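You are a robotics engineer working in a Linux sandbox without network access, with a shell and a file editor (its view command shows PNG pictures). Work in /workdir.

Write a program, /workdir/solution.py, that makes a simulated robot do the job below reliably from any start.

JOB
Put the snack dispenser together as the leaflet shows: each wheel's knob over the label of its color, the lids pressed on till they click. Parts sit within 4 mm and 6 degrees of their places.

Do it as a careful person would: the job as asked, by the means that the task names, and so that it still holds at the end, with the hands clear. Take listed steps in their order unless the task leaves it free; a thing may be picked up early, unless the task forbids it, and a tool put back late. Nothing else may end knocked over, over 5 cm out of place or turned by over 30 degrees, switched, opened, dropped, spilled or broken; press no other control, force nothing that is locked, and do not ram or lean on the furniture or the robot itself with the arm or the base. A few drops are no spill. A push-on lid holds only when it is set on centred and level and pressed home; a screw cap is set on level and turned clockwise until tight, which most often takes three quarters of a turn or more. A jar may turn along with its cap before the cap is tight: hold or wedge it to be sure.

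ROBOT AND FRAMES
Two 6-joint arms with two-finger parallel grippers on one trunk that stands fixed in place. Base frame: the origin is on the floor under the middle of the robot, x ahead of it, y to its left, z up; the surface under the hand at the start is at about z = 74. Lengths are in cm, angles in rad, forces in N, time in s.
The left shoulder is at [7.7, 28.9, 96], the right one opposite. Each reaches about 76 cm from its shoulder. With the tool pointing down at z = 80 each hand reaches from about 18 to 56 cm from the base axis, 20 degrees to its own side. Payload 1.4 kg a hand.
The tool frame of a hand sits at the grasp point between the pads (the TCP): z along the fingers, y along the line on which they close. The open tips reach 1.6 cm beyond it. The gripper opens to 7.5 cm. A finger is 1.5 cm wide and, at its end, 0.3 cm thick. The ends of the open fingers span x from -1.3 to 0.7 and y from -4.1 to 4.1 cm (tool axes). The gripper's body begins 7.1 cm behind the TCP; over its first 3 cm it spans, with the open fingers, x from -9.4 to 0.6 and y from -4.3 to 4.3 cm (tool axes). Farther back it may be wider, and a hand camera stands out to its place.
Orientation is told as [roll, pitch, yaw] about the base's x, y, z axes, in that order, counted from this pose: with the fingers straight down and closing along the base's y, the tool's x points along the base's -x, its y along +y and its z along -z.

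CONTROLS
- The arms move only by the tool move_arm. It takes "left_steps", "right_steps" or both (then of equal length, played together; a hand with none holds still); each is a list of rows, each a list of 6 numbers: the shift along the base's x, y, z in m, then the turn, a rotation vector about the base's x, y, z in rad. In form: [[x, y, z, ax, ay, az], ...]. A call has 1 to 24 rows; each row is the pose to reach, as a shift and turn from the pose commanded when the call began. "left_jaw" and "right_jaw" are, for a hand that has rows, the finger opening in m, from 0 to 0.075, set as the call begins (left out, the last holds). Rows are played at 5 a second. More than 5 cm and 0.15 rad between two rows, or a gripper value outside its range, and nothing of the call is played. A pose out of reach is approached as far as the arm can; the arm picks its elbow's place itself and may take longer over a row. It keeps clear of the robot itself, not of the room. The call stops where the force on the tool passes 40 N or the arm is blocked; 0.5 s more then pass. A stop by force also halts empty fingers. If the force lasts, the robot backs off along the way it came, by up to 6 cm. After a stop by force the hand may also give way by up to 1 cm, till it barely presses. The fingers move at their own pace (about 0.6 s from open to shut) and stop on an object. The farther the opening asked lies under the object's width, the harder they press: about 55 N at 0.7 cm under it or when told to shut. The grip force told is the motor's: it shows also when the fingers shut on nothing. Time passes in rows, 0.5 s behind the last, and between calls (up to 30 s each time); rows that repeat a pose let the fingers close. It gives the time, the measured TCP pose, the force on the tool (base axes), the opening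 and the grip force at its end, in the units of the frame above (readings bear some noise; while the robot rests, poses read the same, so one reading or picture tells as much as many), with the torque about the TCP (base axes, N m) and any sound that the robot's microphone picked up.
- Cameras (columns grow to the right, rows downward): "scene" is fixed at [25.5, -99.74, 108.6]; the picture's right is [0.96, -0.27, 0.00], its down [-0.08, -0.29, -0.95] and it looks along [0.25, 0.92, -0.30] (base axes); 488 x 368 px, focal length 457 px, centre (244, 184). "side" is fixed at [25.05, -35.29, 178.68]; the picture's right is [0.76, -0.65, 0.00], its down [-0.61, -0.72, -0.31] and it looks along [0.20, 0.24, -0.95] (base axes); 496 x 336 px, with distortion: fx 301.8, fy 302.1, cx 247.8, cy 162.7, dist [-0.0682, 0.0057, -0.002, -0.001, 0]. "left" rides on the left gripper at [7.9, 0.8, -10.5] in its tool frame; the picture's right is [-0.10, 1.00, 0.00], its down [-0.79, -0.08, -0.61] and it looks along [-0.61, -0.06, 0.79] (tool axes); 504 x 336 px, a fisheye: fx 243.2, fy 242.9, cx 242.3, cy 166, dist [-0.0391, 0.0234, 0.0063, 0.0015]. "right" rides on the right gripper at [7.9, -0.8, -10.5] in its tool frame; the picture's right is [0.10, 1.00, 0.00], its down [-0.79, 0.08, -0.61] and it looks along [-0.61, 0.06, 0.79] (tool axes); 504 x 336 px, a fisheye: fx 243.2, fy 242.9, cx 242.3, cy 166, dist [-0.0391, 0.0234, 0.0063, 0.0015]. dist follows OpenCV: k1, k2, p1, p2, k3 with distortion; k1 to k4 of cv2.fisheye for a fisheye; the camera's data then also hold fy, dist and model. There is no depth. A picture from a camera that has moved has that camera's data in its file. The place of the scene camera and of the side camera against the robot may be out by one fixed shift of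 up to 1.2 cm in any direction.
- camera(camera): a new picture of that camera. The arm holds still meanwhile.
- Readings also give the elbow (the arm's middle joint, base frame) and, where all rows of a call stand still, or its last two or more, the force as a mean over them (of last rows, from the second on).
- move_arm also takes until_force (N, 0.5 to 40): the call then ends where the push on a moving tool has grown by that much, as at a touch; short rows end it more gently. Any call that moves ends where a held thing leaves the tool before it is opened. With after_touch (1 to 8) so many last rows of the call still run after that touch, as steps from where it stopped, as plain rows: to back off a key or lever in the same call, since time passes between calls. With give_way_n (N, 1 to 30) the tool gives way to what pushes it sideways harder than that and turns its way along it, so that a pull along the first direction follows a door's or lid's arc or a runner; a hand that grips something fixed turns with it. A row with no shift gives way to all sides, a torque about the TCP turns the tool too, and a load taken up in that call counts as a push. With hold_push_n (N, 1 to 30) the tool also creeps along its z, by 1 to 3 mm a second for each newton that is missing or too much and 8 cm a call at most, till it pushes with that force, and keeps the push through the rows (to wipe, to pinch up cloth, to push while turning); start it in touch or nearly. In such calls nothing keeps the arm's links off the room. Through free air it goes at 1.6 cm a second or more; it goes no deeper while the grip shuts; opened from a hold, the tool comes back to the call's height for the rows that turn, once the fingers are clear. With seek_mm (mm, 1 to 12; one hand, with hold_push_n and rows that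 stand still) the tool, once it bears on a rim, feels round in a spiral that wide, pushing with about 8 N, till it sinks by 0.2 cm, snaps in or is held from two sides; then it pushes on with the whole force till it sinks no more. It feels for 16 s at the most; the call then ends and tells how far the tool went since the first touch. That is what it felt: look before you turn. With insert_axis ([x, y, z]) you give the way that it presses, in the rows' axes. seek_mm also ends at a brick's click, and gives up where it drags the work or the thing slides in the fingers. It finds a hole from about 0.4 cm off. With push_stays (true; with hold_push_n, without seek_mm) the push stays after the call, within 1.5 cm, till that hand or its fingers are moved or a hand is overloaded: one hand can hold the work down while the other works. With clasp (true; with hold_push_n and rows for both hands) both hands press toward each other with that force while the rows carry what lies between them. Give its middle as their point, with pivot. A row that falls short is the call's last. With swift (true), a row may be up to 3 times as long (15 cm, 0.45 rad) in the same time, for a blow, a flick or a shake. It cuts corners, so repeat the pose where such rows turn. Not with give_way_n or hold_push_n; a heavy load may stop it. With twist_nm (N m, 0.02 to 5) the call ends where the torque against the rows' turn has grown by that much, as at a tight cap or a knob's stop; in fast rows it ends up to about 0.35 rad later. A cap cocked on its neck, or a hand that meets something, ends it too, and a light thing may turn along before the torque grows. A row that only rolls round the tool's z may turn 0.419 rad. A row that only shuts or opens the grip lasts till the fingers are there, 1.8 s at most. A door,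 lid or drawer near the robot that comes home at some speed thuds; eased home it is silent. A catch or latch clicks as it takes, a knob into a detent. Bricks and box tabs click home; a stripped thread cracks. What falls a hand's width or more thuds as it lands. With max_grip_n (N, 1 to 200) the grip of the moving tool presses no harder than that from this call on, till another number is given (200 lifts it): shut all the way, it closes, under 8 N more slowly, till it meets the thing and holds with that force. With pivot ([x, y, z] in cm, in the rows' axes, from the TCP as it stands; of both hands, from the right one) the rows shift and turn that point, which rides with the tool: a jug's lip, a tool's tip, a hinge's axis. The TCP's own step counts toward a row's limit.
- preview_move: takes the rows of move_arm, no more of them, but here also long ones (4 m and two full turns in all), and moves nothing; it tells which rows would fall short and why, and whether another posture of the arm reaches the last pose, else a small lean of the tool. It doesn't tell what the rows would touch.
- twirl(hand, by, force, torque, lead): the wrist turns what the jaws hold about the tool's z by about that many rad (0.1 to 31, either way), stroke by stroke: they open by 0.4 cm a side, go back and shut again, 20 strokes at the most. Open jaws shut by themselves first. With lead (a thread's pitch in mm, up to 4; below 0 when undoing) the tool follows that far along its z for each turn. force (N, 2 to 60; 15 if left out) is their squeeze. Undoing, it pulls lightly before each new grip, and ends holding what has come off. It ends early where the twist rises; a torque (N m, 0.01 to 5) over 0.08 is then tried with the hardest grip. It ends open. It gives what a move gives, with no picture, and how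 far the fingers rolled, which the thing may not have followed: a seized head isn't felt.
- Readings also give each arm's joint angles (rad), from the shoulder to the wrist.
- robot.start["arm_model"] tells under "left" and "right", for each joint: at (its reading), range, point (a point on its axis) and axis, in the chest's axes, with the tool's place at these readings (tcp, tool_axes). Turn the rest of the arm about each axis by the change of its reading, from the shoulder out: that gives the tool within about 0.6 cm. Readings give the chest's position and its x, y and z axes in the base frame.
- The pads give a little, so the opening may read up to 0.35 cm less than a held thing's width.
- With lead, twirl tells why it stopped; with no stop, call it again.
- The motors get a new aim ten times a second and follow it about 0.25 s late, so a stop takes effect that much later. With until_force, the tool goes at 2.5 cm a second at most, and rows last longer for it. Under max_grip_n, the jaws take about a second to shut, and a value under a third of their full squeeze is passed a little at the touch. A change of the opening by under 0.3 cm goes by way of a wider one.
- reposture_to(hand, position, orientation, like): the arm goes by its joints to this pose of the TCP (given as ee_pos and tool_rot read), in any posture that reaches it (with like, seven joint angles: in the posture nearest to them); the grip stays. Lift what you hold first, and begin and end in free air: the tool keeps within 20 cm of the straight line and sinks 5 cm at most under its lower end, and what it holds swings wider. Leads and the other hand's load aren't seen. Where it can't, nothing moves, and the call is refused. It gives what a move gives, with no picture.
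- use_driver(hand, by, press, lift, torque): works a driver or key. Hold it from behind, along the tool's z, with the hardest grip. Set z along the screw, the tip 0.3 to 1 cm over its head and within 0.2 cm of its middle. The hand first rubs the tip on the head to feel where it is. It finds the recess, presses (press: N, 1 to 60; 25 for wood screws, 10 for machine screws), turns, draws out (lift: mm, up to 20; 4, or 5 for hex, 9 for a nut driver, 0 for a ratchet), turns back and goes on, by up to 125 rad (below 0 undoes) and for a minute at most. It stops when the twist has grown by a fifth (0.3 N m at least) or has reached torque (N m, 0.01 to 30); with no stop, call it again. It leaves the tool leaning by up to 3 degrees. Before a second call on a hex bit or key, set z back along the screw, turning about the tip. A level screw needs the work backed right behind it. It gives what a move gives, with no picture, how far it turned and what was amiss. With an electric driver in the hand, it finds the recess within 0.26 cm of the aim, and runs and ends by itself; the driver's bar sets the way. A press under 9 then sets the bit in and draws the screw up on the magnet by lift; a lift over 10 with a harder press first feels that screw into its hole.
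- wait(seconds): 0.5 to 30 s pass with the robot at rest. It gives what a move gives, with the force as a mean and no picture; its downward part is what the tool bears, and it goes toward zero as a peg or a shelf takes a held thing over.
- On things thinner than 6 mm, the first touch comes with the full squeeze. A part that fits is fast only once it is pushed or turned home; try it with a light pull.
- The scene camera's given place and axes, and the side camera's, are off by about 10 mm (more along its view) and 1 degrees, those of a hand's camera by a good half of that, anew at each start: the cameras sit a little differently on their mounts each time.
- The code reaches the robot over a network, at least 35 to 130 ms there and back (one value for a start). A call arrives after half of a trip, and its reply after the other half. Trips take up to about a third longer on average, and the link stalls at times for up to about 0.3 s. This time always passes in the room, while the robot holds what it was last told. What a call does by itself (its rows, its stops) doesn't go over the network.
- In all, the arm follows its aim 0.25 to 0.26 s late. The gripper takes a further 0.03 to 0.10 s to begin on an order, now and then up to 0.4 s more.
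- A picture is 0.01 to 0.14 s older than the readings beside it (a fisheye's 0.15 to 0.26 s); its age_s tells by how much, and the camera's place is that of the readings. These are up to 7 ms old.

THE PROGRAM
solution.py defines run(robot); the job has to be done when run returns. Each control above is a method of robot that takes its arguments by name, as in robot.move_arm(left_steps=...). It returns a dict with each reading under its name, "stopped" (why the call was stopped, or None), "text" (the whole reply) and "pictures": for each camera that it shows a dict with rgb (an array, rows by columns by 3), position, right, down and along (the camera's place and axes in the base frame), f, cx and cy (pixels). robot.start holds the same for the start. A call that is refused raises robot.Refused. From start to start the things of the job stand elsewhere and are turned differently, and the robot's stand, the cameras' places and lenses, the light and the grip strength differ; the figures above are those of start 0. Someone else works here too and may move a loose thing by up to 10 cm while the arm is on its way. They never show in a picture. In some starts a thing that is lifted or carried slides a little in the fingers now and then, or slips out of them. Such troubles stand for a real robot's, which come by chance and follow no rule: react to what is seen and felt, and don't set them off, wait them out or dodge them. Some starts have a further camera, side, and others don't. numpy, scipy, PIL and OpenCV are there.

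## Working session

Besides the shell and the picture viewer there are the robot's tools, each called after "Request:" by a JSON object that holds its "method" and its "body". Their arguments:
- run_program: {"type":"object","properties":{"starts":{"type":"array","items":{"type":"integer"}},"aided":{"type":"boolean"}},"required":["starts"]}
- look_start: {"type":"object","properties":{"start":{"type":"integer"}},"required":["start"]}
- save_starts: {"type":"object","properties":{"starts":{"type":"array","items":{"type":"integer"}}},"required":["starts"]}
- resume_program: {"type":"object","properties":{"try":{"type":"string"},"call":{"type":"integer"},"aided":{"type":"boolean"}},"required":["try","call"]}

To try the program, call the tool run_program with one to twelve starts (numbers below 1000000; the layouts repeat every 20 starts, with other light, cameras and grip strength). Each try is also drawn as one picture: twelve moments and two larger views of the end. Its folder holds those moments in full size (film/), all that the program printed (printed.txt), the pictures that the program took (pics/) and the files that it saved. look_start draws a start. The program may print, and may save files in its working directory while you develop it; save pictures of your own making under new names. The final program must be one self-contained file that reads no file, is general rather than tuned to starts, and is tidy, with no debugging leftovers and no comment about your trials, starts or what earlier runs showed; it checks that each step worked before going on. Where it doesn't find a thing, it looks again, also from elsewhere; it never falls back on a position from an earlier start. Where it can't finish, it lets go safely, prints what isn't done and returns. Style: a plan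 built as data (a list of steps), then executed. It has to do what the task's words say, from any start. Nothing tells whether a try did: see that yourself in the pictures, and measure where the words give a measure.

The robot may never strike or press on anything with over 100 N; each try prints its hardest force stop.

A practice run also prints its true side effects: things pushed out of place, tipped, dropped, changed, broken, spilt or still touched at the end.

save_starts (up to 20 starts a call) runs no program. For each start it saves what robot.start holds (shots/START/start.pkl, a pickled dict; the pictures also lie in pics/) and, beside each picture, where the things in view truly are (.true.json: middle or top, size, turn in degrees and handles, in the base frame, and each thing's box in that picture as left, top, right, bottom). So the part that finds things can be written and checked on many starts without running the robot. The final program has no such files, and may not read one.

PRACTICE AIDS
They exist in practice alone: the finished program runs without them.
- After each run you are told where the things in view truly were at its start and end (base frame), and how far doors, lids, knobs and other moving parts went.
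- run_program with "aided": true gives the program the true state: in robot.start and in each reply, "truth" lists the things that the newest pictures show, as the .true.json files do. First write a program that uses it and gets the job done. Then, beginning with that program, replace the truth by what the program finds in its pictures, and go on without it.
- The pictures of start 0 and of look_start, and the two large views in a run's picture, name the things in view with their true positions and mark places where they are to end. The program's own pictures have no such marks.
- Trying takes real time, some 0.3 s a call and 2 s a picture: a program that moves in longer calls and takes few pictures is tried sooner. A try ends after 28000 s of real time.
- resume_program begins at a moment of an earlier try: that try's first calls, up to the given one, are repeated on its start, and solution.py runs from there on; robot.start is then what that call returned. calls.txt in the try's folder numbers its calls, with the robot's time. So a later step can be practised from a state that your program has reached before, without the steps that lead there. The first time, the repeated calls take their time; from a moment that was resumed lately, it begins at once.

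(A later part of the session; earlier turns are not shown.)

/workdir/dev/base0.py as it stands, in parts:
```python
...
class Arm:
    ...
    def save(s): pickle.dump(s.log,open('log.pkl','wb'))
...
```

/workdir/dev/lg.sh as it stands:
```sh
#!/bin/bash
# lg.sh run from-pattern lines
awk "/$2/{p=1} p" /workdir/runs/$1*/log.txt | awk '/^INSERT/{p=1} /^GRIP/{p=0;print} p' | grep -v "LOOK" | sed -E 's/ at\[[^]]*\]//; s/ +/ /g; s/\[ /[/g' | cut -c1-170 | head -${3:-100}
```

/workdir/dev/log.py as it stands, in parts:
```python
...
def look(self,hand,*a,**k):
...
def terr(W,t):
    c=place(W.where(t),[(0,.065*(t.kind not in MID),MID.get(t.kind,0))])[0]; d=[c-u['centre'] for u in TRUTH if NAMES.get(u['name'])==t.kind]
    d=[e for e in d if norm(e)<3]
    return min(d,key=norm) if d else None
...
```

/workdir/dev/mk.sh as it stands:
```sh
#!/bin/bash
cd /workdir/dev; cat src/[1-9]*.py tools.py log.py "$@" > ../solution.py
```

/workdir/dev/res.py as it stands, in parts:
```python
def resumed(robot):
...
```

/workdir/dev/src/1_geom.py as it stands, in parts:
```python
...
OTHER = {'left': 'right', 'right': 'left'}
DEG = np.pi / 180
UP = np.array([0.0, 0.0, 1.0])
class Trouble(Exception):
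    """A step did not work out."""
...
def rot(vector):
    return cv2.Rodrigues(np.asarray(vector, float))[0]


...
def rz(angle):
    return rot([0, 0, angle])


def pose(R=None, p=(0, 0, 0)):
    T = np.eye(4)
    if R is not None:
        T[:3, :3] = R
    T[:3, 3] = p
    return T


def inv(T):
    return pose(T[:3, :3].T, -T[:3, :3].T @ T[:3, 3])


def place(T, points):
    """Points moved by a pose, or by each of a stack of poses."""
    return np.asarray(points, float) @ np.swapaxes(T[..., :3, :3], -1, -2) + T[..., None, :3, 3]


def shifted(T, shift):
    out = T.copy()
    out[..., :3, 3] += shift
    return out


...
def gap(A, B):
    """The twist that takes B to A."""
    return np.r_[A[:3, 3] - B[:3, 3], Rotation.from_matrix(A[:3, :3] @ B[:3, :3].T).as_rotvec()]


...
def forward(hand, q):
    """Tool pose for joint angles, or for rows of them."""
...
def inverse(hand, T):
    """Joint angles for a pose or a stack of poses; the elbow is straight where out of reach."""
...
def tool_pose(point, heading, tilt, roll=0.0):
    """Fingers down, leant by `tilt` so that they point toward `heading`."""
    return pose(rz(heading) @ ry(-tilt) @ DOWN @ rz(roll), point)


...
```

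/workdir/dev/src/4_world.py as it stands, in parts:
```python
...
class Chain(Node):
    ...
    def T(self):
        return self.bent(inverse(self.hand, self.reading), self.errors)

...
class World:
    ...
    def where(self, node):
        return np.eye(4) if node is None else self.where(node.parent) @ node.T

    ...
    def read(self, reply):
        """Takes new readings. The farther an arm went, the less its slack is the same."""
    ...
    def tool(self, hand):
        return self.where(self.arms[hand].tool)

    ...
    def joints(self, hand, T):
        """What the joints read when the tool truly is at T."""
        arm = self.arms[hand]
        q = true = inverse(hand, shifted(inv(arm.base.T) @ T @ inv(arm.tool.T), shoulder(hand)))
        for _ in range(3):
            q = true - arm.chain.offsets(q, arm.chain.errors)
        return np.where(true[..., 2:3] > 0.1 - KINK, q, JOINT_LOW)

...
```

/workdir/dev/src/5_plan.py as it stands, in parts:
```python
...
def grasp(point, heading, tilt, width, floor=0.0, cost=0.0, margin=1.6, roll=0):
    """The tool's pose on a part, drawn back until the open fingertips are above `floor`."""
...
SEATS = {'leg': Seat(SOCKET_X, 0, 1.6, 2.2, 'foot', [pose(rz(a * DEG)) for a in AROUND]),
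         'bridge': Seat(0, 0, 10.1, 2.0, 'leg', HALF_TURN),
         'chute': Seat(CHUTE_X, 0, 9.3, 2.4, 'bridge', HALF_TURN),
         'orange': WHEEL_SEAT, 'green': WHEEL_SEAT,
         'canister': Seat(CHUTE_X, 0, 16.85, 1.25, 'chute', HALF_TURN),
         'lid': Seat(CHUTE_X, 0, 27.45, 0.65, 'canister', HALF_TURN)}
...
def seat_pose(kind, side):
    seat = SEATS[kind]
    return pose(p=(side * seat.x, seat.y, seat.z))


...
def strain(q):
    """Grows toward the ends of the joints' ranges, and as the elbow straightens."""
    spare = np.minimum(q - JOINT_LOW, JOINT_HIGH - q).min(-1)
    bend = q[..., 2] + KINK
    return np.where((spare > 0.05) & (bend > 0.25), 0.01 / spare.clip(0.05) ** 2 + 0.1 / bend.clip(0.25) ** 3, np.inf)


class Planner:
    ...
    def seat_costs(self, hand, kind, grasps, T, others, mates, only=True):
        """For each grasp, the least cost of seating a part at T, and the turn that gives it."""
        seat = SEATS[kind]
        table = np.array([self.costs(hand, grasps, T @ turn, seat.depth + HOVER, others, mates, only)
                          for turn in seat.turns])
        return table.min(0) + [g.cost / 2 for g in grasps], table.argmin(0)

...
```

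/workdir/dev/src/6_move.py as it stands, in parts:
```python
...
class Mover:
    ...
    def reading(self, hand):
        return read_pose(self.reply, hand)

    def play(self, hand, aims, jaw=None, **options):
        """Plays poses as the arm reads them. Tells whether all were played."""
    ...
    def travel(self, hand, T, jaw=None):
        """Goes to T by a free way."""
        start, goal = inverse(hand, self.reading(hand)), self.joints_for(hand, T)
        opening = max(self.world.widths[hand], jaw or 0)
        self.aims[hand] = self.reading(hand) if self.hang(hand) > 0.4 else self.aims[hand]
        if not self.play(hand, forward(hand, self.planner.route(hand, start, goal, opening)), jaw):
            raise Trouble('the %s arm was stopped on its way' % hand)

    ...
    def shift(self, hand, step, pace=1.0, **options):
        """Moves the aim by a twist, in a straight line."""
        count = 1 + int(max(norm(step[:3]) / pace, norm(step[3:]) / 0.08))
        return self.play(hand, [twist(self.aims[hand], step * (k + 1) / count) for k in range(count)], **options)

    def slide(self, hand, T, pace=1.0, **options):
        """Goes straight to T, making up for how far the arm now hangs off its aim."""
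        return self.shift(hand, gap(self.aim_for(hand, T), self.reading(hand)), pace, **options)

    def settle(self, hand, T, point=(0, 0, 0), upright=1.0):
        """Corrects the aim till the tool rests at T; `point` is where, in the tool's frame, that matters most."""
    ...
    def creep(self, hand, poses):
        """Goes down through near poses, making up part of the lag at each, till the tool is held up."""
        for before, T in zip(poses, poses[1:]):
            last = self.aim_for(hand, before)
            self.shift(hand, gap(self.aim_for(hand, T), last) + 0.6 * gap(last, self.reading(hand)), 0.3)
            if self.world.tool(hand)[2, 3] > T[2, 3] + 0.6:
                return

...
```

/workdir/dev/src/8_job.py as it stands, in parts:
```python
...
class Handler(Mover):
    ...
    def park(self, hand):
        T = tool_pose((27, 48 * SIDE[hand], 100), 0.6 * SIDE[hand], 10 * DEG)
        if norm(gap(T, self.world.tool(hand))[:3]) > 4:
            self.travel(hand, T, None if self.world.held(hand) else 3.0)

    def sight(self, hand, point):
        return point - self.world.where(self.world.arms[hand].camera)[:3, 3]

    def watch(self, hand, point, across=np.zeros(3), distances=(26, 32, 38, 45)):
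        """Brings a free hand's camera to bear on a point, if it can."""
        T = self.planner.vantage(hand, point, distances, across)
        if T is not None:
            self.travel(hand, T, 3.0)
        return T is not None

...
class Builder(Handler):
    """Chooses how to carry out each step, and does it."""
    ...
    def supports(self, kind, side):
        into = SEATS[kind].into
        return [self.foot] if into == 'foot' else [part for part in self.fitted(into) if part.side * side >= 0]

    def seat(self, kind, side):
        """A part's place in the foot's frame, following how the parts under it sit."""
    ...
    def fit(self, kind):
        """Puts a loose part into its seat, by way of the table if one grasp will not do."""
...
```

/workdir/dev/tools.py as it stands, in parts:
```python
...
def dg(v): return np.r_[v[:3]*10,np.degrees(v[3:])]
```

```bash
cd /workdir; dev/lg.sh 016 INSERT 120
```

```text
INSERT canister left 1 [70s]
 t529 l n20 off[0.3 2.8 0.4] F[4. -3. -0.] w5.76 rel[-2.9 0.1 31.6 -0.4 0.4 1.2] 
 t534 r n20 jaw3.0 off[-0.3 0. -0.3] F[-5. 1. -1.] w2.98 
 REL l -81 [-1.7 1.1 31.6 -0.4 0.3 1.4] est-true [2.4 1.7 0.8]
 REL r 95 [-1.6 -1.8 30.1 -0.2 0.8 -0.3] est-true [2.7 -1.1 -0.7]
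 t537 l n2 off[-1. 3.5 -1.2] F[6. -3. 3.] w5.76 rel[-1.7 -0.9 19. -0.1 0.4 -0.3] 
 REL l -81 [-1.5 -1.3 19. -0.2 0. -0.7] est-true [1.1 0.5 -1. ]
 REL r 95 [-1.1 -1.7 19.2 -0.2 0.2 -1. ] est-true [1.5 0.1 -0.8]
 t540 r n5 jaw3.0 off[-0.6 0.7 -0.8] F[5. -2. 0.] w2.98 
 REL l -81 [-1.2 -1.7 19.2 -0.1 0.1 -0.9] est-true [1.4 0.1 -0.9]
 REL r 96 [-1. -1.7 19.1 -0.2 0.1 -0.9] est-true [1.5 0.1 -1. ]
 t543 l n1 off[-0.6 1.9 0.8] F[-7. 4. -4.] w5.73 rel[2.2 0.2 21.6 0.2 -0.5 -0.9] 
 t544 l n1 off[0.1 1.1 2.6] F[-5. 3. -3.] w5.73 rel[2.4 1. 23.2 0.4 -0.5 -0.6] 
 t545 l n1 off[-0.4 0.9 1.9] F[-7. 5. -5.] w5.73 rel[1.2 -0.2 22.2 0.1 -0.2 -0.3] 
 t545 l n1 off[-1.2 1.8 -0.1] F[5. -2. 2.] w5.73 rel[-0.9 -0.9 19.9 -0.1 0.1 -0.1] 
 t546 l n1 off[-0.7 1.2 2.1] F[-5. 2. -4.] w5.73 rel[0.5 0.1 22.2 0.1 -0.1 -0.1] 
 t547 l n2 off[-2.3 2.1 -0.8] F[6. -3. 1.] w5.73 rel[-1.9 -2. 15.4 -0.4 0.4 -0.1] 
 t548 l n1 off[-2.5 2.4 -0.5] F[4. -2. 2.] w5.73 rel[-0.9 -1. 14. -0.2 0.1 0.2] 
 t549 l n2 off[-2.3 2.5 2.3] F[6. -2. 5.] w5.73 rel[-0.2 -0.1 11.6 -0. -0.1 0.2] 
 t550 l n3 off[-2.6 1.9 9.4] F[1. 0. 13.] w5.73 rel[1.6 -0.4 10.2 0.1 -0.7 0.6] 
 REL l -79 [1.7 -0.2 10.6 0.1 -1. -0.1] est-true [4.7 -1.1 -2.5]
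 REL r 95 [-0.2 0.3 11.8 -0.5 -0.3 1.2] est-true [2.6 0.1 -1.4]
 t553 l n2 off[-0.8 1.6 2.1] F[-7. 5. -5.] w5.73 rel[0.4 1.4 13.2 -0.3 0.1 -0.1] 
 t554 l n1 off[-0.7 1.6 2.4] F[-5. 3. -4.] w5.73 rel[0.5 1.6 13.5 -0.2 0.1 -0.2] 
 REL l -80 [1.6 2.2 12.9 0.1 -0.5 -0.3] est-true [2.6 -0.4 -0.1]
 REL r 95 [0.3 2.3 12.2 0.5 0.1 0.4] est-true [1.9 -0.7 -0.8]
 t556 r n2 jaw3.0 off[-1.3 0.6 -1.3] F[5. -1. 1.] w2.98 
 REL l -80 [1.7 2.2 12.5 0.2 -0.4 -0. ] est-true [2.9 -0.4 -0.5]
 REL r 94 [1.7 2.3 12.5 0.1 -0.3 -0. ] est-true [2.9 -0.4 -0.5]
 t559 l n1 off[0.2 1.3 0.9] F[5. -2. 2.] w5.73 rel[1. 1.5 12.7 0.2 -0.2 -0.1] 
 t560 l n1 off[-0.1 1.6 2.8] F[-6. 3. -3.] w5.73 rel[-0.2 0.5 16.1 0.2 0.1 -0. ] 
 t560 l n1 off[-0.5 1.9 2.4] F[-3. 3. -4.] w5.73 rel[-0.8 -0.1 16.3 0.1 0.2 -0. ] 
 t561 l n1 off[-0.4 1.4 2.8] F[-4. 2. -4.] w5.73 rel[-0.1 0.1 17.4 0.2 0.2 -0.1] 
 t562 l n1 off[-0.4 2.7 1.3] F[3. -1. 1.] w5.73 rel[-1.6 0. 15.1 -0.1 0.2 0.1] 
 t563 l n1 off[-1.6 3.2 0.4] F[7. -3. 4.] w5.73 rel[-1.5 -1.1 12.6 -0.1 0.2 -0. ] 
 t564 l n2 off[-1.8 3.1 3.6] F[-1. 2. 3.] w5.73 rel[-0.5 -0.7 11.5 -0.1 0. 0.1] 
 t566 l n3 off[-3.1 1.7 10.7] F[2. 0. 14.] w5.76 rel[2.4 -1.8 10.1 0. -0.9 0. ] 
 REL l -80 [0.9 -1.2 10.8 0.2 0.4 0. ] est-true [4.6 -0.1 -2.2]
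 REL r 95 [1.4 -1.4 12.1 0.6 0.8 -0.9] est-true [5.6 -0.9 -0.9]
 t568 l n2 off[-1.7 1.4 3.6] F[-8. 4. -2.] w5.73 rel[-0.6 1.8 13.4 0.3 0.6 -0.3] 
 REL l -80 [-1.9 0.9 13.1 0.1 0.5 -0.5] est-true [1.8 1. 0.1]
 REL r 94 [-3.2 0.5 12.3 0.3 1.3 0.3] est-true [1.1 -0.6 -0.7]
 t572 r n2 jaw3.0 off[-0.3 0.3 0.2] F[-4. 1. -2.] w2.98 
 REL l -80 [-2.1 0.8 13.2 -0.2 0.6 0.2] est-true [1.4 0.1 0.2]
 REL r 95 [-3. 0.5 12.3 0.1 1.4 0.5] est-true [1.5 -0.4 -0.6]
 t574 l n1 off[-1.3 2.8 2.5] F[4. -2. 4.] w5.73 rel[-2.9 0.6 12.8 -0. 0.7 0.4] 
 t575 l n1 off[-1.3 3.4 1.3] F[-2. 0. -1.] w5.73 rel[-2.4 0.3 12.9 -0. 0.7 0.3] 
 t576 l n1 off[-1. 3.3 0.4] F[-2. 2. -1.] w5.73 rel[-1.1 0.3 13.1 -0.1 0.3 0.1] 
 t576 l n1 off[-1. 3. -0.] F[-1. 1. -4.] w5.73 rel[0. -0.1 13.7 -0.2 0. 0. ] 
 t577 l n1 off[-0.7 2.7 -0.2] F[-3. 1. -3.] w5.73 rel[0.4 0.3 14.4 0. -0.1 0. ] 
 t579 l n1 off[-0.8 3.2 -0.6] F[4. -3. 1.] w5.73 rel[-0.6 -0.4 13.4 -0.2 0. -0. ] 
 t580 l n2 off[-1.8 3.1 1.9] F[6. -3. 5.] w5.73 rel[-0.1 -1. 11. 0. -0.2 -0.1] 
 t581 l n3 off[-3.2 1.9 8.9] F[2. 1. 12.] w5.73 rel[1.9 -2.2 9.8 -0.1 -0.7 0. ] 
 REL l -80 [5.1 -1.2 10.8 0. -1.6 -1. ] est-true [4.8 -0.6 -0.2]
 REL r 95 [4.1 -0.9 11.5 0.3 -1.6 -0.6] est-true [3.9 -0.6 0.5]
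 t584 l n2 off[-1.6 0.7 2.5] F[-6. 3. -3.] w5.73 rel[1.5 1. 13.9 -0.1 -0.2 -0.5] 
 REL l -80 [2. 0.9 14.1 -0.2 -0.1 -0.6] est-true [3.8 -0.4 1.2]
 REL r 95 [1.6 0.8 12.8 -0. 0. 0.1] est-true [3.5 -0.8 -0.1]
 t587 r n2 jaw3.0 off[0.1 0.3 0.9] F[-2. -0. -1.] w2.98 
 REL l -80 [2.2 0.9 13.2 -0.2 0.1 -0.1] est-true [4.3 -0.4 0.4]
 REL r 95 [2.2 0.9 13. -0.3 0.1 0. ] est-true [4.3 -0.3 0.2]
 t590 l n1 off[-0.5 0.6 1.2] F[5. -3. 2.] w5.73 rel[0.5 1.3 13.2 -0. 0.3 0. ] 
 t590 l n1 off[-0.6 0.6 0.7] F[5. -4. -0.] w5.73 rel[-0.3 0.3 14.1 -0.1 0.4 0.1] 
 t591 l n1 off[-0.7 0.5 -0.3] F[0. 0. -4.] w5.73 rel[-0.7 -0.1 14. -0.1 0.6 0. ] 
 t592 l n1 off[-1.3 1.7 -0.5] F[6. -3. 0.] w5.73 rel[-1.8 -0.3 14.8 -0. 0.3 0. ] 
 t593 l n1 off[-1.3 2. -0.8] F[-1. 1. -3.] w5.73 rel[-1.6 0. 15.2 0.1 0.3 0.1] 
 t594 l n1 off[-1.5 3.4 -0.8] F[7. -4. 2.] w5.73 rel[-1.1 0.4 13.9 0.2 -0.1 0.1] 
 t595 l n2 off[-1.6 2.2 2.9] F[-5. 3. -2.] w5.73 rel[1.1 -0.1 12.4 0.1 -0.3 0.2] 
 t596 l n4 off[-1.5 1.1 10.6] F[-0. 1. 13.] w5.76 rel[3.1 -0. 11.1 0.1 -1.1 0. ] 
 REL l -80 [3.8 -0. 11.8 0.1 -0.7 -0.3] est-true [6.2 -0.9 -1.1]
 REL r 95 [2.5 0.3 12.7 0.2 -0.7 -0. ] est-true [5.1 -0.7 -0.1]
TROUBLE the canister does not go in
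 t604 l n24 off[1.8 -1.2 -9.6] F[2. 3. 1.] w5.73 
 t608 r n17 jaw3.0 off[0.5 0.4 -1.1] F[2. -2. 1.] w2.98 
```

```bash
cd /workdir/dev; cat > x3.py <<'E'
def run(robot):
    s=Builder(robot); h='left'
    s.park('right'); s.travel(h,tool_pose((44,0,104),-1.2,45*DEG),3.)
    q=inverse(h,s.aims[h]); print(q); out=[]
    steps=[20,2,1,1,-.3,-.5,-1,-2,-4,-10,.3,.5,1,2,4,-4,4,-2,2,-20]
    print('    ',np.array(steps)*1.)
    for j in range(6):
        lag=[]; oth=[]
        for d in steps:
            q=q+np.eye(6)[j]*d*1e-3*(1 if j<3 else 3); s.play(h,[forward(h,q)]); e=(inverse(h,s.reading(h))-q)*1e3; lag.append(e[j]); oth.append(e)
        print(j,' '.join(f'{v:5.1f}' for v in lag),'| others range',np.ptp(oth,axis=0).round(1))
    rng=np.random.default_rng(0)
    for k in range(160):
        d=rng.normal(size=6)*[1,1,1,2,2,2]*1e-3*rng.choice([1,3,8,20]); n=rng.choice([1,1,2,4]); q0=q.copy(); q=q+d
        s.play(h,[forward(h,q0+d*(i+1)/n) for i in range(n)]); a=inverse(h,s.reading(h)); b=a
        if k%4==0: s.play(h,[forward(h,q)]); b=inverse(h,s.reading(h))
        out.append((d,n,a-q,b-q))
    pickle.dump(out,open('fr.pkl','wb'))
E
./mk.sh x3.py
```

```text
(no output)
```

Request:
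{"method": "run_program", "body": {"starts": [3], "aided": true}}

```text
start 3: the program crashed; ended at 272 s after 311 calls; force stops 0; side effects: none; picture: runs/017_start3/film.png
truly, at the start (base frame, cm): dispenser foot middle [53.8, 3.4, 75.9], turned -98.0 degrees; bridge board middle [28.4, -9.5, 74.8], turned -110.0 degrees; steel leg middle [47.9, -19.1, 79.6], turned -62.0 degrees; chute middle [43.1, 36.6, 78.4], turned 174.0 degrees; orange paddle wheel middle [39.5, 45.2, 75.6], turned 132.0 degrees; clear canister middle [51.0, 26.4, 79.6], turned 1.0 degrees; steel leg middle [51.2, -25.3, 79.6], turned -62.0 degrees; chute middle [23.7, 33.5, 78.4], turned 22.0 degrees; green paddle wheel middle [35.2, 19.0, 75.9], turned 176.0 degrees; clear canister middle [61.8, 39.5, 79.6], turned -18.0 degrees; canister lid middle [37.8, -40.8, 75.3], turned 74.0 degrees; canister lid middle [31.8, -29.0, 75.3], turned 176.0 degrees; packing block middle [49.5, -22.2, 75.3], turned -62.0 degrees; leaflet middle [75.9, -4.9, 87.3], turned -86.0 degrees
truly, at the end (base frame, cm): dispenser foot middle [53.8, 3.4, 75.9], turned -98.0 degrees; bridge board middle [28.4, -9.5, 74.8], turned -110.0 degrees; steel leg middle [47.9, -19.1, 79.6], turned -62.0 degrees; chute middle [43.1, 36.6, 78.4], turned 174.0 degrees; orange paddle wheel middle [39.5, 45.2, 75.6], turned 132.0 degrees; clear canister middle [51.0, 26.4, 79.6], turned 1.0 degrees; steel leg middle [51.2, -25.3, 79.6], turned -62.0 degrees; chute middle [23.7, 33.5, 78.4], turned 22.0 degrees; green paddle wheel middle [35.2, 19.0, 75.9], turned 176.0 degrees; clear canister middle [61.8, 39.5, 79.6], turned -18.0 degrees; canister lid middle [37.8, -40.8, 75.3],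 turned 74.0 degrees; canister lid middle [31.8, -29.0, 75.3], turned 176.0 degrees; packing block middle [49.5, -22.2, 75.3], turned -62.0 degrees; blue tub middle [46.5, -79.0, 76.5], turned -90.0 degrees
[-0.56  0.36 -0.31  0.81 -0.43  0.48]
     [ 20.    2.    1.    1.   -0.3  -0.5  -1.   -2.   -4.  -10.    0.3   0.5   1.    2.    4.   -4.    4.   -2.    2.  -20. ]
0  -2.5  -1.3  -0.0  -1.3  -1.0  -0.5   0.5  -0.6  -1.1  -1.5  -1.8  -2.3  -0.8  -2.8  -2.9  -1.4  -2.2  -0.1  -2.1  -1.2 | others range [ 3.3  6.6 19.5 17.7  2.5  4. ]
1  -5.8  -8.5  -9.6  -7.2  -6.9  -6.4  -7.2  -4.3   0.1  -2.9  -3.3  -3.8  -5.5  -8.2  -1.8   2.4  -2.9  -1.0  -1.5  -0.1 | others range [ 3.8 12.  18.2 14.5  3.5  2.7]
2   1.5   5.7  -0.0   2.8   0.8   2.1   1.5   1.5  -0.7   3.9   5.2   4.7   5.0  -2.4   3.5   2.5   9.0   3.6   8.7  -0.5 | others range [ 2.7  4.5 11.4  9.3  2.3  2.4]
3  -4.3 -11.6  -8.9 -11.5 -10.6  -6.0  -2.3   1.7   4.3  13.9  13.0   9.4  -0.6  -0.6 -11.0   3.0  -5.9   1.8  -6.0   2.4 | others range [ 3.6  4.6 13.9 25.5  2.9  3.2]
4  -4.8  -0.3  -3.6  -6.3  -5.6  -5.4  -1.9   5.1   8.1   7.6   5.8   4.4  -1.3  -5.0  -5.4   0.1   4.2   4.2  -0.8  11.2 | others range [ 4.1  4.9 17.9 16.9 17.5  3.5]
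5  -4.2  -4.4  -2.4  -5.8  -3.9  -2.5   0.3   2.6   3.7   3.2   1.9   0.7  -0.2  -1.1  -5.0   8.3  -4.4   1.7  -2.4   4.2 | others range [ 3.7  4.6 17.  11.7  7.5 14. ]
Traceback (most recent call last):
  File "solution.py", line 1664, in run
    s.play(h,[forward(h,q0+d*(i+1)/n) for i in range(n)]); a=inverse(h,s.reading(h)); b=a
    ~~~~~~^^^^^^^^^^^^^^^^^^^^^^^^^^^^^^^^^^^^^^^^^^^^^^^
  File "solution.py", line 1597, in play
    a0=self.reading(hand); ok=_play(self,hand,aims,jaw,**dict(o)); r=self.reply
                              ~~~~~^^^^^^^^^^^^^^^^^^^^^^^^^^^^^^
  File "solution.py", line 1104, in play
    self.reply = self.robot.move_arm(**options)
                 ~~~~~~~~~~~~~~~~~~~^^^^^^^^^^^
Refused: row 1 steps farther than a row can; nothing moved
```

```bash
cd /workdir/dev; cat > x5.py <<'E'
STRAIGHT=True
def insert(self,hand,thing,side):
    W=self.world; seat=SEATS[thing.kind]; CUR[:]=[side]
    cost,turn=self.seat_costs(hand,thing,side,W.where(self.foot),[thing.grasp._replace(T=inv(thing.T))]); turn=seat.turns[turn[0]]
    tf=lambda x,y,z: W.where(self.foot)@self.seat(thing.kind,side)@pose(p=(x,y,z))@turn@inv(thing.T)
    rel=lambda: dg(gap(inv(W.where(self.foot))@W.where(thing),self.seat(thing.kind,side)@turn))
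    self.travel(hand,tf(0,0,3)); o=OTHER[hand]; mouth=place(W.where(self.foot)@seat_pose(thing.kind,side),[seat.depth*UP])[0]
    self.watch(o,mouth,self.sight(hand,mouth))
    for k in range(2):
        self.look(hand); self.look(o); self.slide(hand,tf(0,0,1.7),.5)
    rng=np.random.default_rng(0); out=[]; errs=[]; sup=self.supports(thing.kind,side)[0]
    for k in range(45):
        x,y=rng.uniform(-.2,.45),rng.uniform(-.25,.25)
        self.slide(hand,tf(x,y,2.0),.5); self.creep(hand,[tf(x,y,2.0),tf(x,y,1.45)]); a=rel()
        TRUTH[:]=self.robot.camera(camera=o)['truth']; e=W.where(self.foot)[:3,:3].T@(terr(W,thing)-terr(W,sup))*10; errs.append(e)
        self.shift(hand,np.array([0,0,-.45,0,0,0]),.25); b=rel(); self.shift(hand,np.array([0,0,-.45,0,0,0]),.25); c=rel()
        out.append(np.r_[a[:3],a[5],b[:3],c[:3],e]); self.shift(hand,np.array([0,0,1.4,0,0,0]),.5)
    np.save('peck.npy',out); raise Trouble('done')
Builder.insert=insert
def run(robot):
    s=resumed(robot)
    try: s.fit('canister')
    except Trouble as e: print(e)
E
./mk.sh res.py x5.py
```

```text
(no output)
```

Request:
{"method": "resume_program", "body": {"try": "014_start3", "call": 390, "aided": true}}

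```text
start 3: the program ran to its end; ended at 760 s after 324 calls; force stops 0; side effects: sd can0 is still touched; picture: runs/018_start3/film.png
truly, at the start (base frame, cm): dispenser foot middle [53.8, 3.4, 75.9], turned -98.0 degrees; bridge board middle [28.4, -9.5, 74.8], turned -110.0 degrees; steel leg middle [47.9, -19.1, 79.6], turned -62.0 degrees; chute middle [43.1, 36.6, 78.4], turned 174.0 degrees; orange paddle wheel middle [39.5, 45.2, 75.6], turned 132.0 degrees; clear canister middle [51.0, 26.4, 79.6], turned 1.0 degrees; steel leg middle [51.2, -25.3, 79.6], turned -62.0 degrees; chute middle [23.7, 33.5, 78.4], turned 22.0 degrees; green paddle wheel middle [35.2, 19.0, 75.9], turned 176.0 degrees; clear canister middle [61.8, 39.5, 79.6], turned -18.0 degrees; canister lid middle [37.8, -40.8, 75.3], turned 74.0 degrees; canister lid middle [31.8, -29.0, 75.3], turned 176.0 degrees; packing block middle [49.5, -22.2, 75.3], turned -62.0 degrees; leaflet middle [75.9, -4.9, 87.3], turned -86.0 degrees
truly, at the end (base frame, cm): dispenser foot middle [43.5, 1.5, 75.9], turned -78.0 degrees; bridge board middle [43.5, 1.4, 84.9], turned -78.0 degrees; steel leg middle [41.2, 12.0, 80.8], turned -17.0 degrees; chute middle [44.5, -3.2, 87.7], turned 102.0 degrees; orange paddle wheel middle [41.6, 5.9, 88.5], turned -78.0 degrees; clear canister middle [44.6, -3.0, 98.6], turned -76.0 degrees; steel leg middle [45.7, -9.1, 80.8], turned -46.0 degrees; chute middle [42.5, 6.0, 87.7], turned 102.0 degrees; green paddle wheel middle [43.4, -3.5, 88.5], turned -78.0 degrees; clear canister middle [61.8, 39.5, 79.6], turned -18.0 degrees; canister lid middle [37.8, -40.8, 75.3], turned 74.0 degrees; canister lid middle [31.8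, -29.0, 75.3], turned 176.0 degrees; packing block middle [49.4, -22.2, 75.3], turned -62.0 degrees; leaflet middle [75.9, -4.9, 87.3], turned -86.0 degrees
done
```

```bash
cd /workdir; python3 - <<'E'
import numpy as np,glob
np.set_printoptions(precision=1,suppress=True,linewidth=150)
D=np.load(glob.glob('runs/018*/peck.npy')[0]); m=D[:,10:].mean(0); print('bias',m,D[:,10:].std(0))
print('true x,y  z yaw | after1 | after2 | own err')
for r in D[np.argsort(D[:,9])]: print(r[:2]-m[:2],r[2:4],r[4:7]-np.r_[m[:2],0],r[7:10]-np.r_[m[:2],0],(r[10:12]-m[:2]))
E
```

```text
bias [ 0.7 -0.3 -0.4] [0.7 0.8 0.4]
true x,y  z yaw | after1 | after2 | own err
[-1.4  0.6] [13.4 -0.1] [-1.   0.5  7.5] [-1.   0.4  2.9] [-0.7  1.1]
[-1.3  0.7] [11.8  0.2] [ 0.4  2.4 10.1] [-1.   1.4  3.8] [-1.   0.2]
[-0.9 -3.2] [13.   0.1] [ 0.3 -2.2 10.4] [ 0.3 -2.1  5.5] [ 0.1 -0.6]
[-2.8 -2.1] [12.9 -0.1] [ 0.9 -2.2 10. ] [ 0.  -3.5  5.6] [-0.8  0.1]
[-0.5  0.4] [11.7  0.1] [ 2.1  3.8 10.4] [2.8 5.4 8.4] [ 0.  -0.1]
[-1.6  2.1] [12.   0.3] [-1.4  3.1 11.5] [1.5 6.2 8.5] [-0.2  1.2]
[-0.3  0.7] [11.7 -0.2] [ 1.6  2.1 10. ] [2.  3.9 8.5] [0.1 0.1]
[-0.7  1.5] [13.8  0. ] [ 1.3  3.1 10.2] [2.  4.9 8.6] [-0.5  0.9]
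[-1.   0.5] [12.6 -0.1] [ 1.3  3.8 10.6] [2.5 4.7 8.7] [ 0.2 -1. ]
[-0.2  1.1] [14.1  0.2] [ 1.9  3.6 10. ] [2.9 5.2 8.8] [0.1 0.5]
[ 0.3 -1.5] [12.5 -0.2] [ 1.3 -1.8 10.1] [ 2.  -4.3  8.8] [ 0.9 -0.9]
[-0.3  0.9] [13.2 -0.1] [ 1.2  3.6 10.1] [2.2 4.6 9. ] [ 0.9 -0.9]
[-0.6 -2.2] [13.6 -0.3] [ 1.1 -0.3 10.8] [3.1 2.5 9.3] [ 1.2 -0.9]
[-1.1 -2.1] [12.3 -0. ] [-0.1 -1.4 11.6] [ 1.1 -0.9  9.4] [-0.1 -0.8]
[ 0.9 -1.7] [12.6 -0. ] [ 3.2 -0.2 10.6] [ 3.9 -0.5  9.4] [ 0.5 -0.7]
[-0.9  0.1] [13.5  0.1] [-0.7  0.6 10.1] [0.4 0.6 9.5] [-0.2  0.6]
[ 1.3 -2. ] [14. -0.] [ 3.7 -0.2 10.7] [ 6.8 -0.3  9.6] [ 1.  -1.1]
[-0.4 -2.6] [12.6 -0.1] [ 0.8 -4.3 11.3] [ 2.1 -6.9  9.8] [ 0.9 -0.3]
[ 0.2 -0.4] [13.7  0.1] [ 1.7  0.8 10.7] [2.5 1.  9.8] [-0.2  0.5]
[0.4 1.7] [14.3  0. ] [ 1.5  2.6 10.7] [2.5 2.3 9.9] [0.7 0.2]
[-0.3 -1.6] [15.3 -0.2] [ 1.8 -0.3 10.6] [ 4.6 -0.5  9.9] [ 1.1 -1.4]
[-0.6  1.3] [13.3  0.1] [ 1.1  2.7 10.7] [ 2.2  2.3 10.1] [-0.4  0.6]
[-3.  -2.6] [12.8 -0.2] [-0.3 -2.9 11.6] [ 0.6 -6.  10.1] [-0.8  0.6]
[ 2.  -3.8] [13.1  0. ] [ 3.3 -4.7 11.5] [ 3.8 -5.8 10.1] [ 0.8 -1. ]
[ 0.4 -0.8] [13.7  0.1] [ 2.  -0.3 10.8] [ 5.8  1.6 10.3] [ 1.  -0.4]
[ 0.7 -2.3] [13.  -0.1] [ 2.4 -3.8 11.7] [ 2.4 -4.8 10.4] [-0.4  0.3]
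[ 1.7 -1.7] [13.9  0. ] [ 5.5 -2.8 11.6] [ 6.1 -3.6 10.5] [ 0.2 -0.9]
[ 0.  -2.6] [13.7  0.2] [ 0.6 -3.7 11.7] [ 1.5 -5.1 10.5] [ 0.7 -0.9]
[-1.1 -2.1] [13.1 -0.4] [ 0.5 -1.7 12.3] [ 1.7 -4.1 10.6] [-1.1  0.5]
[-2.7  0.8] [12.5 -0.1] [-2.3  0.2 11.7] [-1.9 -0.4 10.6] [-0.1  0.9]
[ 1.6 -2.7] [13.   0.2] [ 2.  -3.7 12. ] [ 3.1 -5.3 10.7] [ 0.1 -1. ]
[-4.1 -1.5] [12.6  0.1] [-2.5 -1.  11.7] [-1.8 -1.4 10.8] [-1.2  0.6]
[-2.7  1.5] [12.3  0.1] [-1.9  2.3 11.4] [-1.3  1.3 10.9] [-0.2  0.8]
[-4.5  1.3] [12.7  0.1] [-3.6  1.2 11.7] [-3.1  0.7 11.1] [-0.9  1. ]
[-4.2  2.2] [12.1  0.1] [-1.8  3.8 11.8] [-0.8  2.4 11.1] [-0.4  1.9]
[-3.4  1.1] [14.1  0.2] [-3.5  1.4 11.7] [-2.8  0.7 11.1] [-0.9  1. ]
[ 1.7 -1.3] [13.2  0.1] [ 3.9 -0.2 12. ] [ 6.3  0.3 11.1] [-0.6  0.7]
[-4.2 -3.2] [12.8 -0.3] [-2.2 -2.1 11.9] [-1.7 -2.4 11.2] [ 0.1 -0.6]
[-3.2 -0.5] [12.8 -0.1] [-2.   0.6 12. ] [-1.1  0.1 11.2] [ 0.3 -0.6]
[-2.4 -2.5] [13.7  0. ] [-1.8 -1.  11.8] [-1.3 -1.3 11.3] [ 0.7 -0.7]
[-2.7  0.2] [12.9 -0.2] [-2.9  0.9 11.8] [-1.7  0.2 11.3] [ 0.5 -0.3]
[-2.4 -0.6] [13.9  0.2] [-2.1 -0.4 12. ] [-1.4 -0.6 11.4] [-0.6  1.3]
[-3.2 -2.2] [13.6  0.1] [-2.3 -1.1 12. ] [-1.9 -1.3 11.4] [-0.3 -0.4]
[2.4 2. ] [13.5 -0.2] [ 7.   4.6 12.1] [ 7.6  4.4 11.4] [ 0.3 -0.3]
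[-4.  -4.2] [14.   0.2] [-3.3 -3.8 12.5] [-1.9 -3.  11.4] [-0.6  0. ]
```

```bash
cd /workdir/dev; python3 - <<'E'
s=open('x5.py').read()
a=s.index("    for k in range(45):"); b=s.index("    np.save")
s=s[:a]+'''    def way(front,W_):
        toward=np.array([side,front,0]); corner=toward*[2.45,2.23,0]
        return [pose(rot(np.cross(UP,toward)*lean*DEG),corner+ahead*toward+(1.25+up)*UP)@pose(p=-corner) for ahead,up,lean in W_]
    WAY=((-.3,.5,9),(-.3,0,9),(-.3,-.55,9),(.3,-.6,9),(.3,-.75,6),(.3,-.85,3),(.3,-.95,0),(.1,-1.3,0),(0,-1.65,0))
    for k in range(22):
        x,y,w=rng.uniform(-.2,.2)+.07,rng.uniform(-.2,.2),rng.uniform(-1.5,1.5); B=pose(rz(w*DEG),(x,y,0)); zs=[]
        tg=lambda S: W.where(self.foot)@self.seat(thing.kind,side)@B@S@turn@inv(thing.T)
        if k<16:
            ws=sorted([way(f,WAY) for f in (-1,1)],key=lambda w:max(strain(W.joints(hand,tg(S))) for S in w)); P=[tg(S) for S in ws[0]]
            self.slide(hand,P[0],.5); self.settle(hand,P[0],thing.T[:3,3],.3)
            for a,b in zip(P,P[1:]):
                self.creep(hand,[a,b]); zs.append((place(W.tool(hand),[thing.T[:3,3]])-place(b,[thing.T[:3,3]]))[0,2]*10)
                if zs[-1]>6: break
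        else:
            self.slide(hand,tg(pose(p=2*UP)),.5); self.creep(hand,[tg(pose(p=h*UP)) for h in (2,1.5,1.0)]); t0=self.reply['time_s']
            self.play(hand,[self.aims[hand]]*2,hold_push_n=10,seek_mm=8,insert_axis=[0,0,-1]); zs=[self.reply['time_s']-t0]
        print(np.round([x*10-.7,y*10,w],1),np.round(zs,1),rel().round(1),self.reply['stopped'] and self.reply['stopped'][:90] or '')
        self.slide(hand,shifted(W.tool(hand),(2.1-rel()[2]/10)*UP),.4)
        if k%6==5: self.look(hand); self.look(o)
'''+s[b:]
open('x5.py','w').write(s)
E
./mk.sh res.py x5.py
```

```text
(no output)
```

Request:
{"method": "resume_program", "body": {"try": "014_start3", "call": 390, "aided": true}}

```text
start 3: the program ran to its end; ended at 854 s after 279 calls; force stops 0; side effects: sd can0 is still touched; picture: runs/019_start3/film.png
truly, at the start (base frame, cm): dispenser foot middle [53.8, 3.4, 75.9], turned -98.0 degrees; bridge board middle [28.4, -9.5, 74.8], turned -110.0 degrees; steel leg middle [47.9, -19.1, 79.6], turned -62.0 degrees; chute middle [43.1, 36.6, 78.4], turned 174.0 degrees; orange paddle wheel middle [39.5, 45.2, 75.6], turned 132.0 degrees; clear canister middle [51.0, 26.4, 79.6], turned 1.0 degrees; steel leg middle [51.2, -25.3, 79.6], turned -62.0 degrees; chute middle [23.7, 33.5, 78.4], turned 22.0 degrees; green paddle wheel middle [35.2, 19.0, 75.9], turned 176.0 degrees; clear canister middle [61.8, 39.5, 79.6], turned -18.0 degrees; canister lid middle [37.8, -40.8, 75.3], turned 74.0 degrees; canister lid middle [31.8, -29.0, 75.3], turned 176.0 degrees; packing block middle [49.5, -22.2, 75.3], turned -62.0 degrees; leaflet middle [75.9, -4.9, 87.3], turned -86.0 degrees
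truly, at the end (base frame, cm): dispenser foot middle [43.5, 1.4, 75.9], turned -78.0 degrees; bridge board middle [43.7, 1.1, 85.0], turned -77.0 degrees; steel leg middle [41.3, 11.9, 80.9], turned -17.0 degrees; chute middle [44.7, -3.5, 87.8], turned 103.0 degrees; orange paddle wheel middle [41.7, 5.5, 88.5], turned -77.0 degrees; clear canister middle [44.3, -2.6, 97.8], turned -76.0 degrees; steel leg middle [45.9, -9.2, 80.9], turned -48.0 degrees; chute middle [42.5, 5.7, 87.8], turned 103.0 degrees; green paddle wheel middle [43.7, -3.7, 88.5], turned -77.0 degrees; clear canister middle [61.8, 39.5, 79.6], turned -18.0 degrees; canister lid middle [37.8, -40.8, 75.3], turned 74.0 degrees; canister lid middle [31.8, -29.0, 75.3], turned 176.0 degrees; packing block middle [49.4, -22.2, 75.3], turned -62.0 degrees; leaflet middle [75.9, -4.9, 87.3], turned -86.0 degrees
[ 0.5 -0.9 -1.4] [-1.  -0.3  2.1 -1.7 -0.8 -0.9  0.7  3.8] [ 2.5 -1.3 -0.2  0.2 -0.5 -1.2] 
[-1.9  1.3  1.2] [-2.9 -1.1  1.9  1.   2.4  5.6  7.7] [ 5.3 -0.3  7.2 -0.  -1.4  1.2] 
[0.4 0.9 0.1] [-1.9 -2.2  1.6 -2.   0.1 -1.5  1.2  3.7] [ 3.5  0.5 -0.3 -0.  -0.5  0.2] 
[ 1.7  1.3 -1.5] [-1.6 -1.   2.1 -0.2 -1.9 -0.6  1.9  3.5] [ 5.5  0.3 -0.5 -0.3 -1.  -1.6] 
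[ 1.4 -1.9  0.7] [-2.5 -1.1  1.8 -0.4  2.   5.2  7.2] [ 7.1 -2.4  6.8  0.  -1.2  0.6] 
[-1.3  1.5  0.1] [-3.4 -1.   1.7 -1.4  1.8  5.2  1.7  2.9] [ 3.9  1.8 -1.  -0.1 -0.9 -0.1] 
[-0.8 -0.3 -1.4] [-3.6 -0.7 -0.1  1.1 -0.7 -1.4  1.5  4.3] [ 2.3 -0.9  0.3 -0.  -0.5 -1.4] 
[-1.5  0.7  0.4] [-1.4 -0.9  0.5  1.6  2.7  5.9  8.5] [11.   2.2  8.   0.6 -2.5  0.2] 
[ 0.5 -0.5  1.5] [-2.1 -0.4  0.   1.3  2.7  5.8  8. ] [ 7.7 -2.2  7.5 -0.1 -1.7  1.4] 
[1.9 0.7 0.5] [-0.8 -0.7 -1.2  0.5  2.1 -1.4  1.4  4.2] [ 6.4  0.2  0.3  0.  -0.9  0.4] 
[ 0.8 -0.4 -1.1] [-2.7  1.6 -2.4 -0.4  0.8 -0.6  2.   4.3] [ 4.7 -0.2  0.4 -0.1 -0.7 -1.3] 
[ 0.9  0.1 -0.6] [-2.1 -1.1 -1.  -1.   0.5 -0.2  1.9  4.2] [ 6.5 -0.1  0.2  0.  -1.4 -0.7] 
[-0.1  1.6  1.3] [-3.  -0.6  2.5  1.1  3.1  4.8  6.8] [ 7.   7.4  6.3  1.6 -1.5  1.2] 
[-0.6  0.3 -0.5] [-1.8  0.8 -0.6 -0.1 -0.3 -0.8  2.5  5.1] [ 2.7 -0.2  1.1 -0.2 -0.8 -0.4] 
[ 0.4 -0.6 -0.3] [-0.7 -0.9 -1.9 -0.6 -0.7  0.4  2.   5.5] [ 4.9 -1.9  1.5 -0.2 -1.2 -0.3] 
[ 1.6 -1.1  0.4] [-3.1 -0.3 -1.5 -0.6  0.6 -0.4  2.1  5.3] [ 5.9 -1.6  1.3 -0.  -1.2  0.4] 
[-1.7  1.3  0.9] [9.1] [10.2  8.2  7.8  4.1 -5.   0.4] stopped in row 2 (left hand): it sank and bears again, or is held from two sides; the comm
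[-1.   1.5 -1.3] [16.9] [ 5.   8.6 10.2  0.7 -5.4 -4.5] 
[-0.7 -1.4 -0.1] [17.1] [ 6.3  0.2  8.2 -0.5 -0.2 -0.9] 
[ 1.2 -1.1 -1.3] [4.5] [10.2 11.1  6.1  3.1 -1.2 -1.7] stopped in row 2 (left hand): it sank and bears again, or is held from two sides; the comm
[-0.4 -1.2 -1.2] [17.] [14.2 11.4  4.3  5.2 -3.2 -3. ] 
[ 0.3 -0.8  0.5] [16.8] [ 6.9 -6.3  9.5 -1.3 -1.8 -0.2] 
done
```

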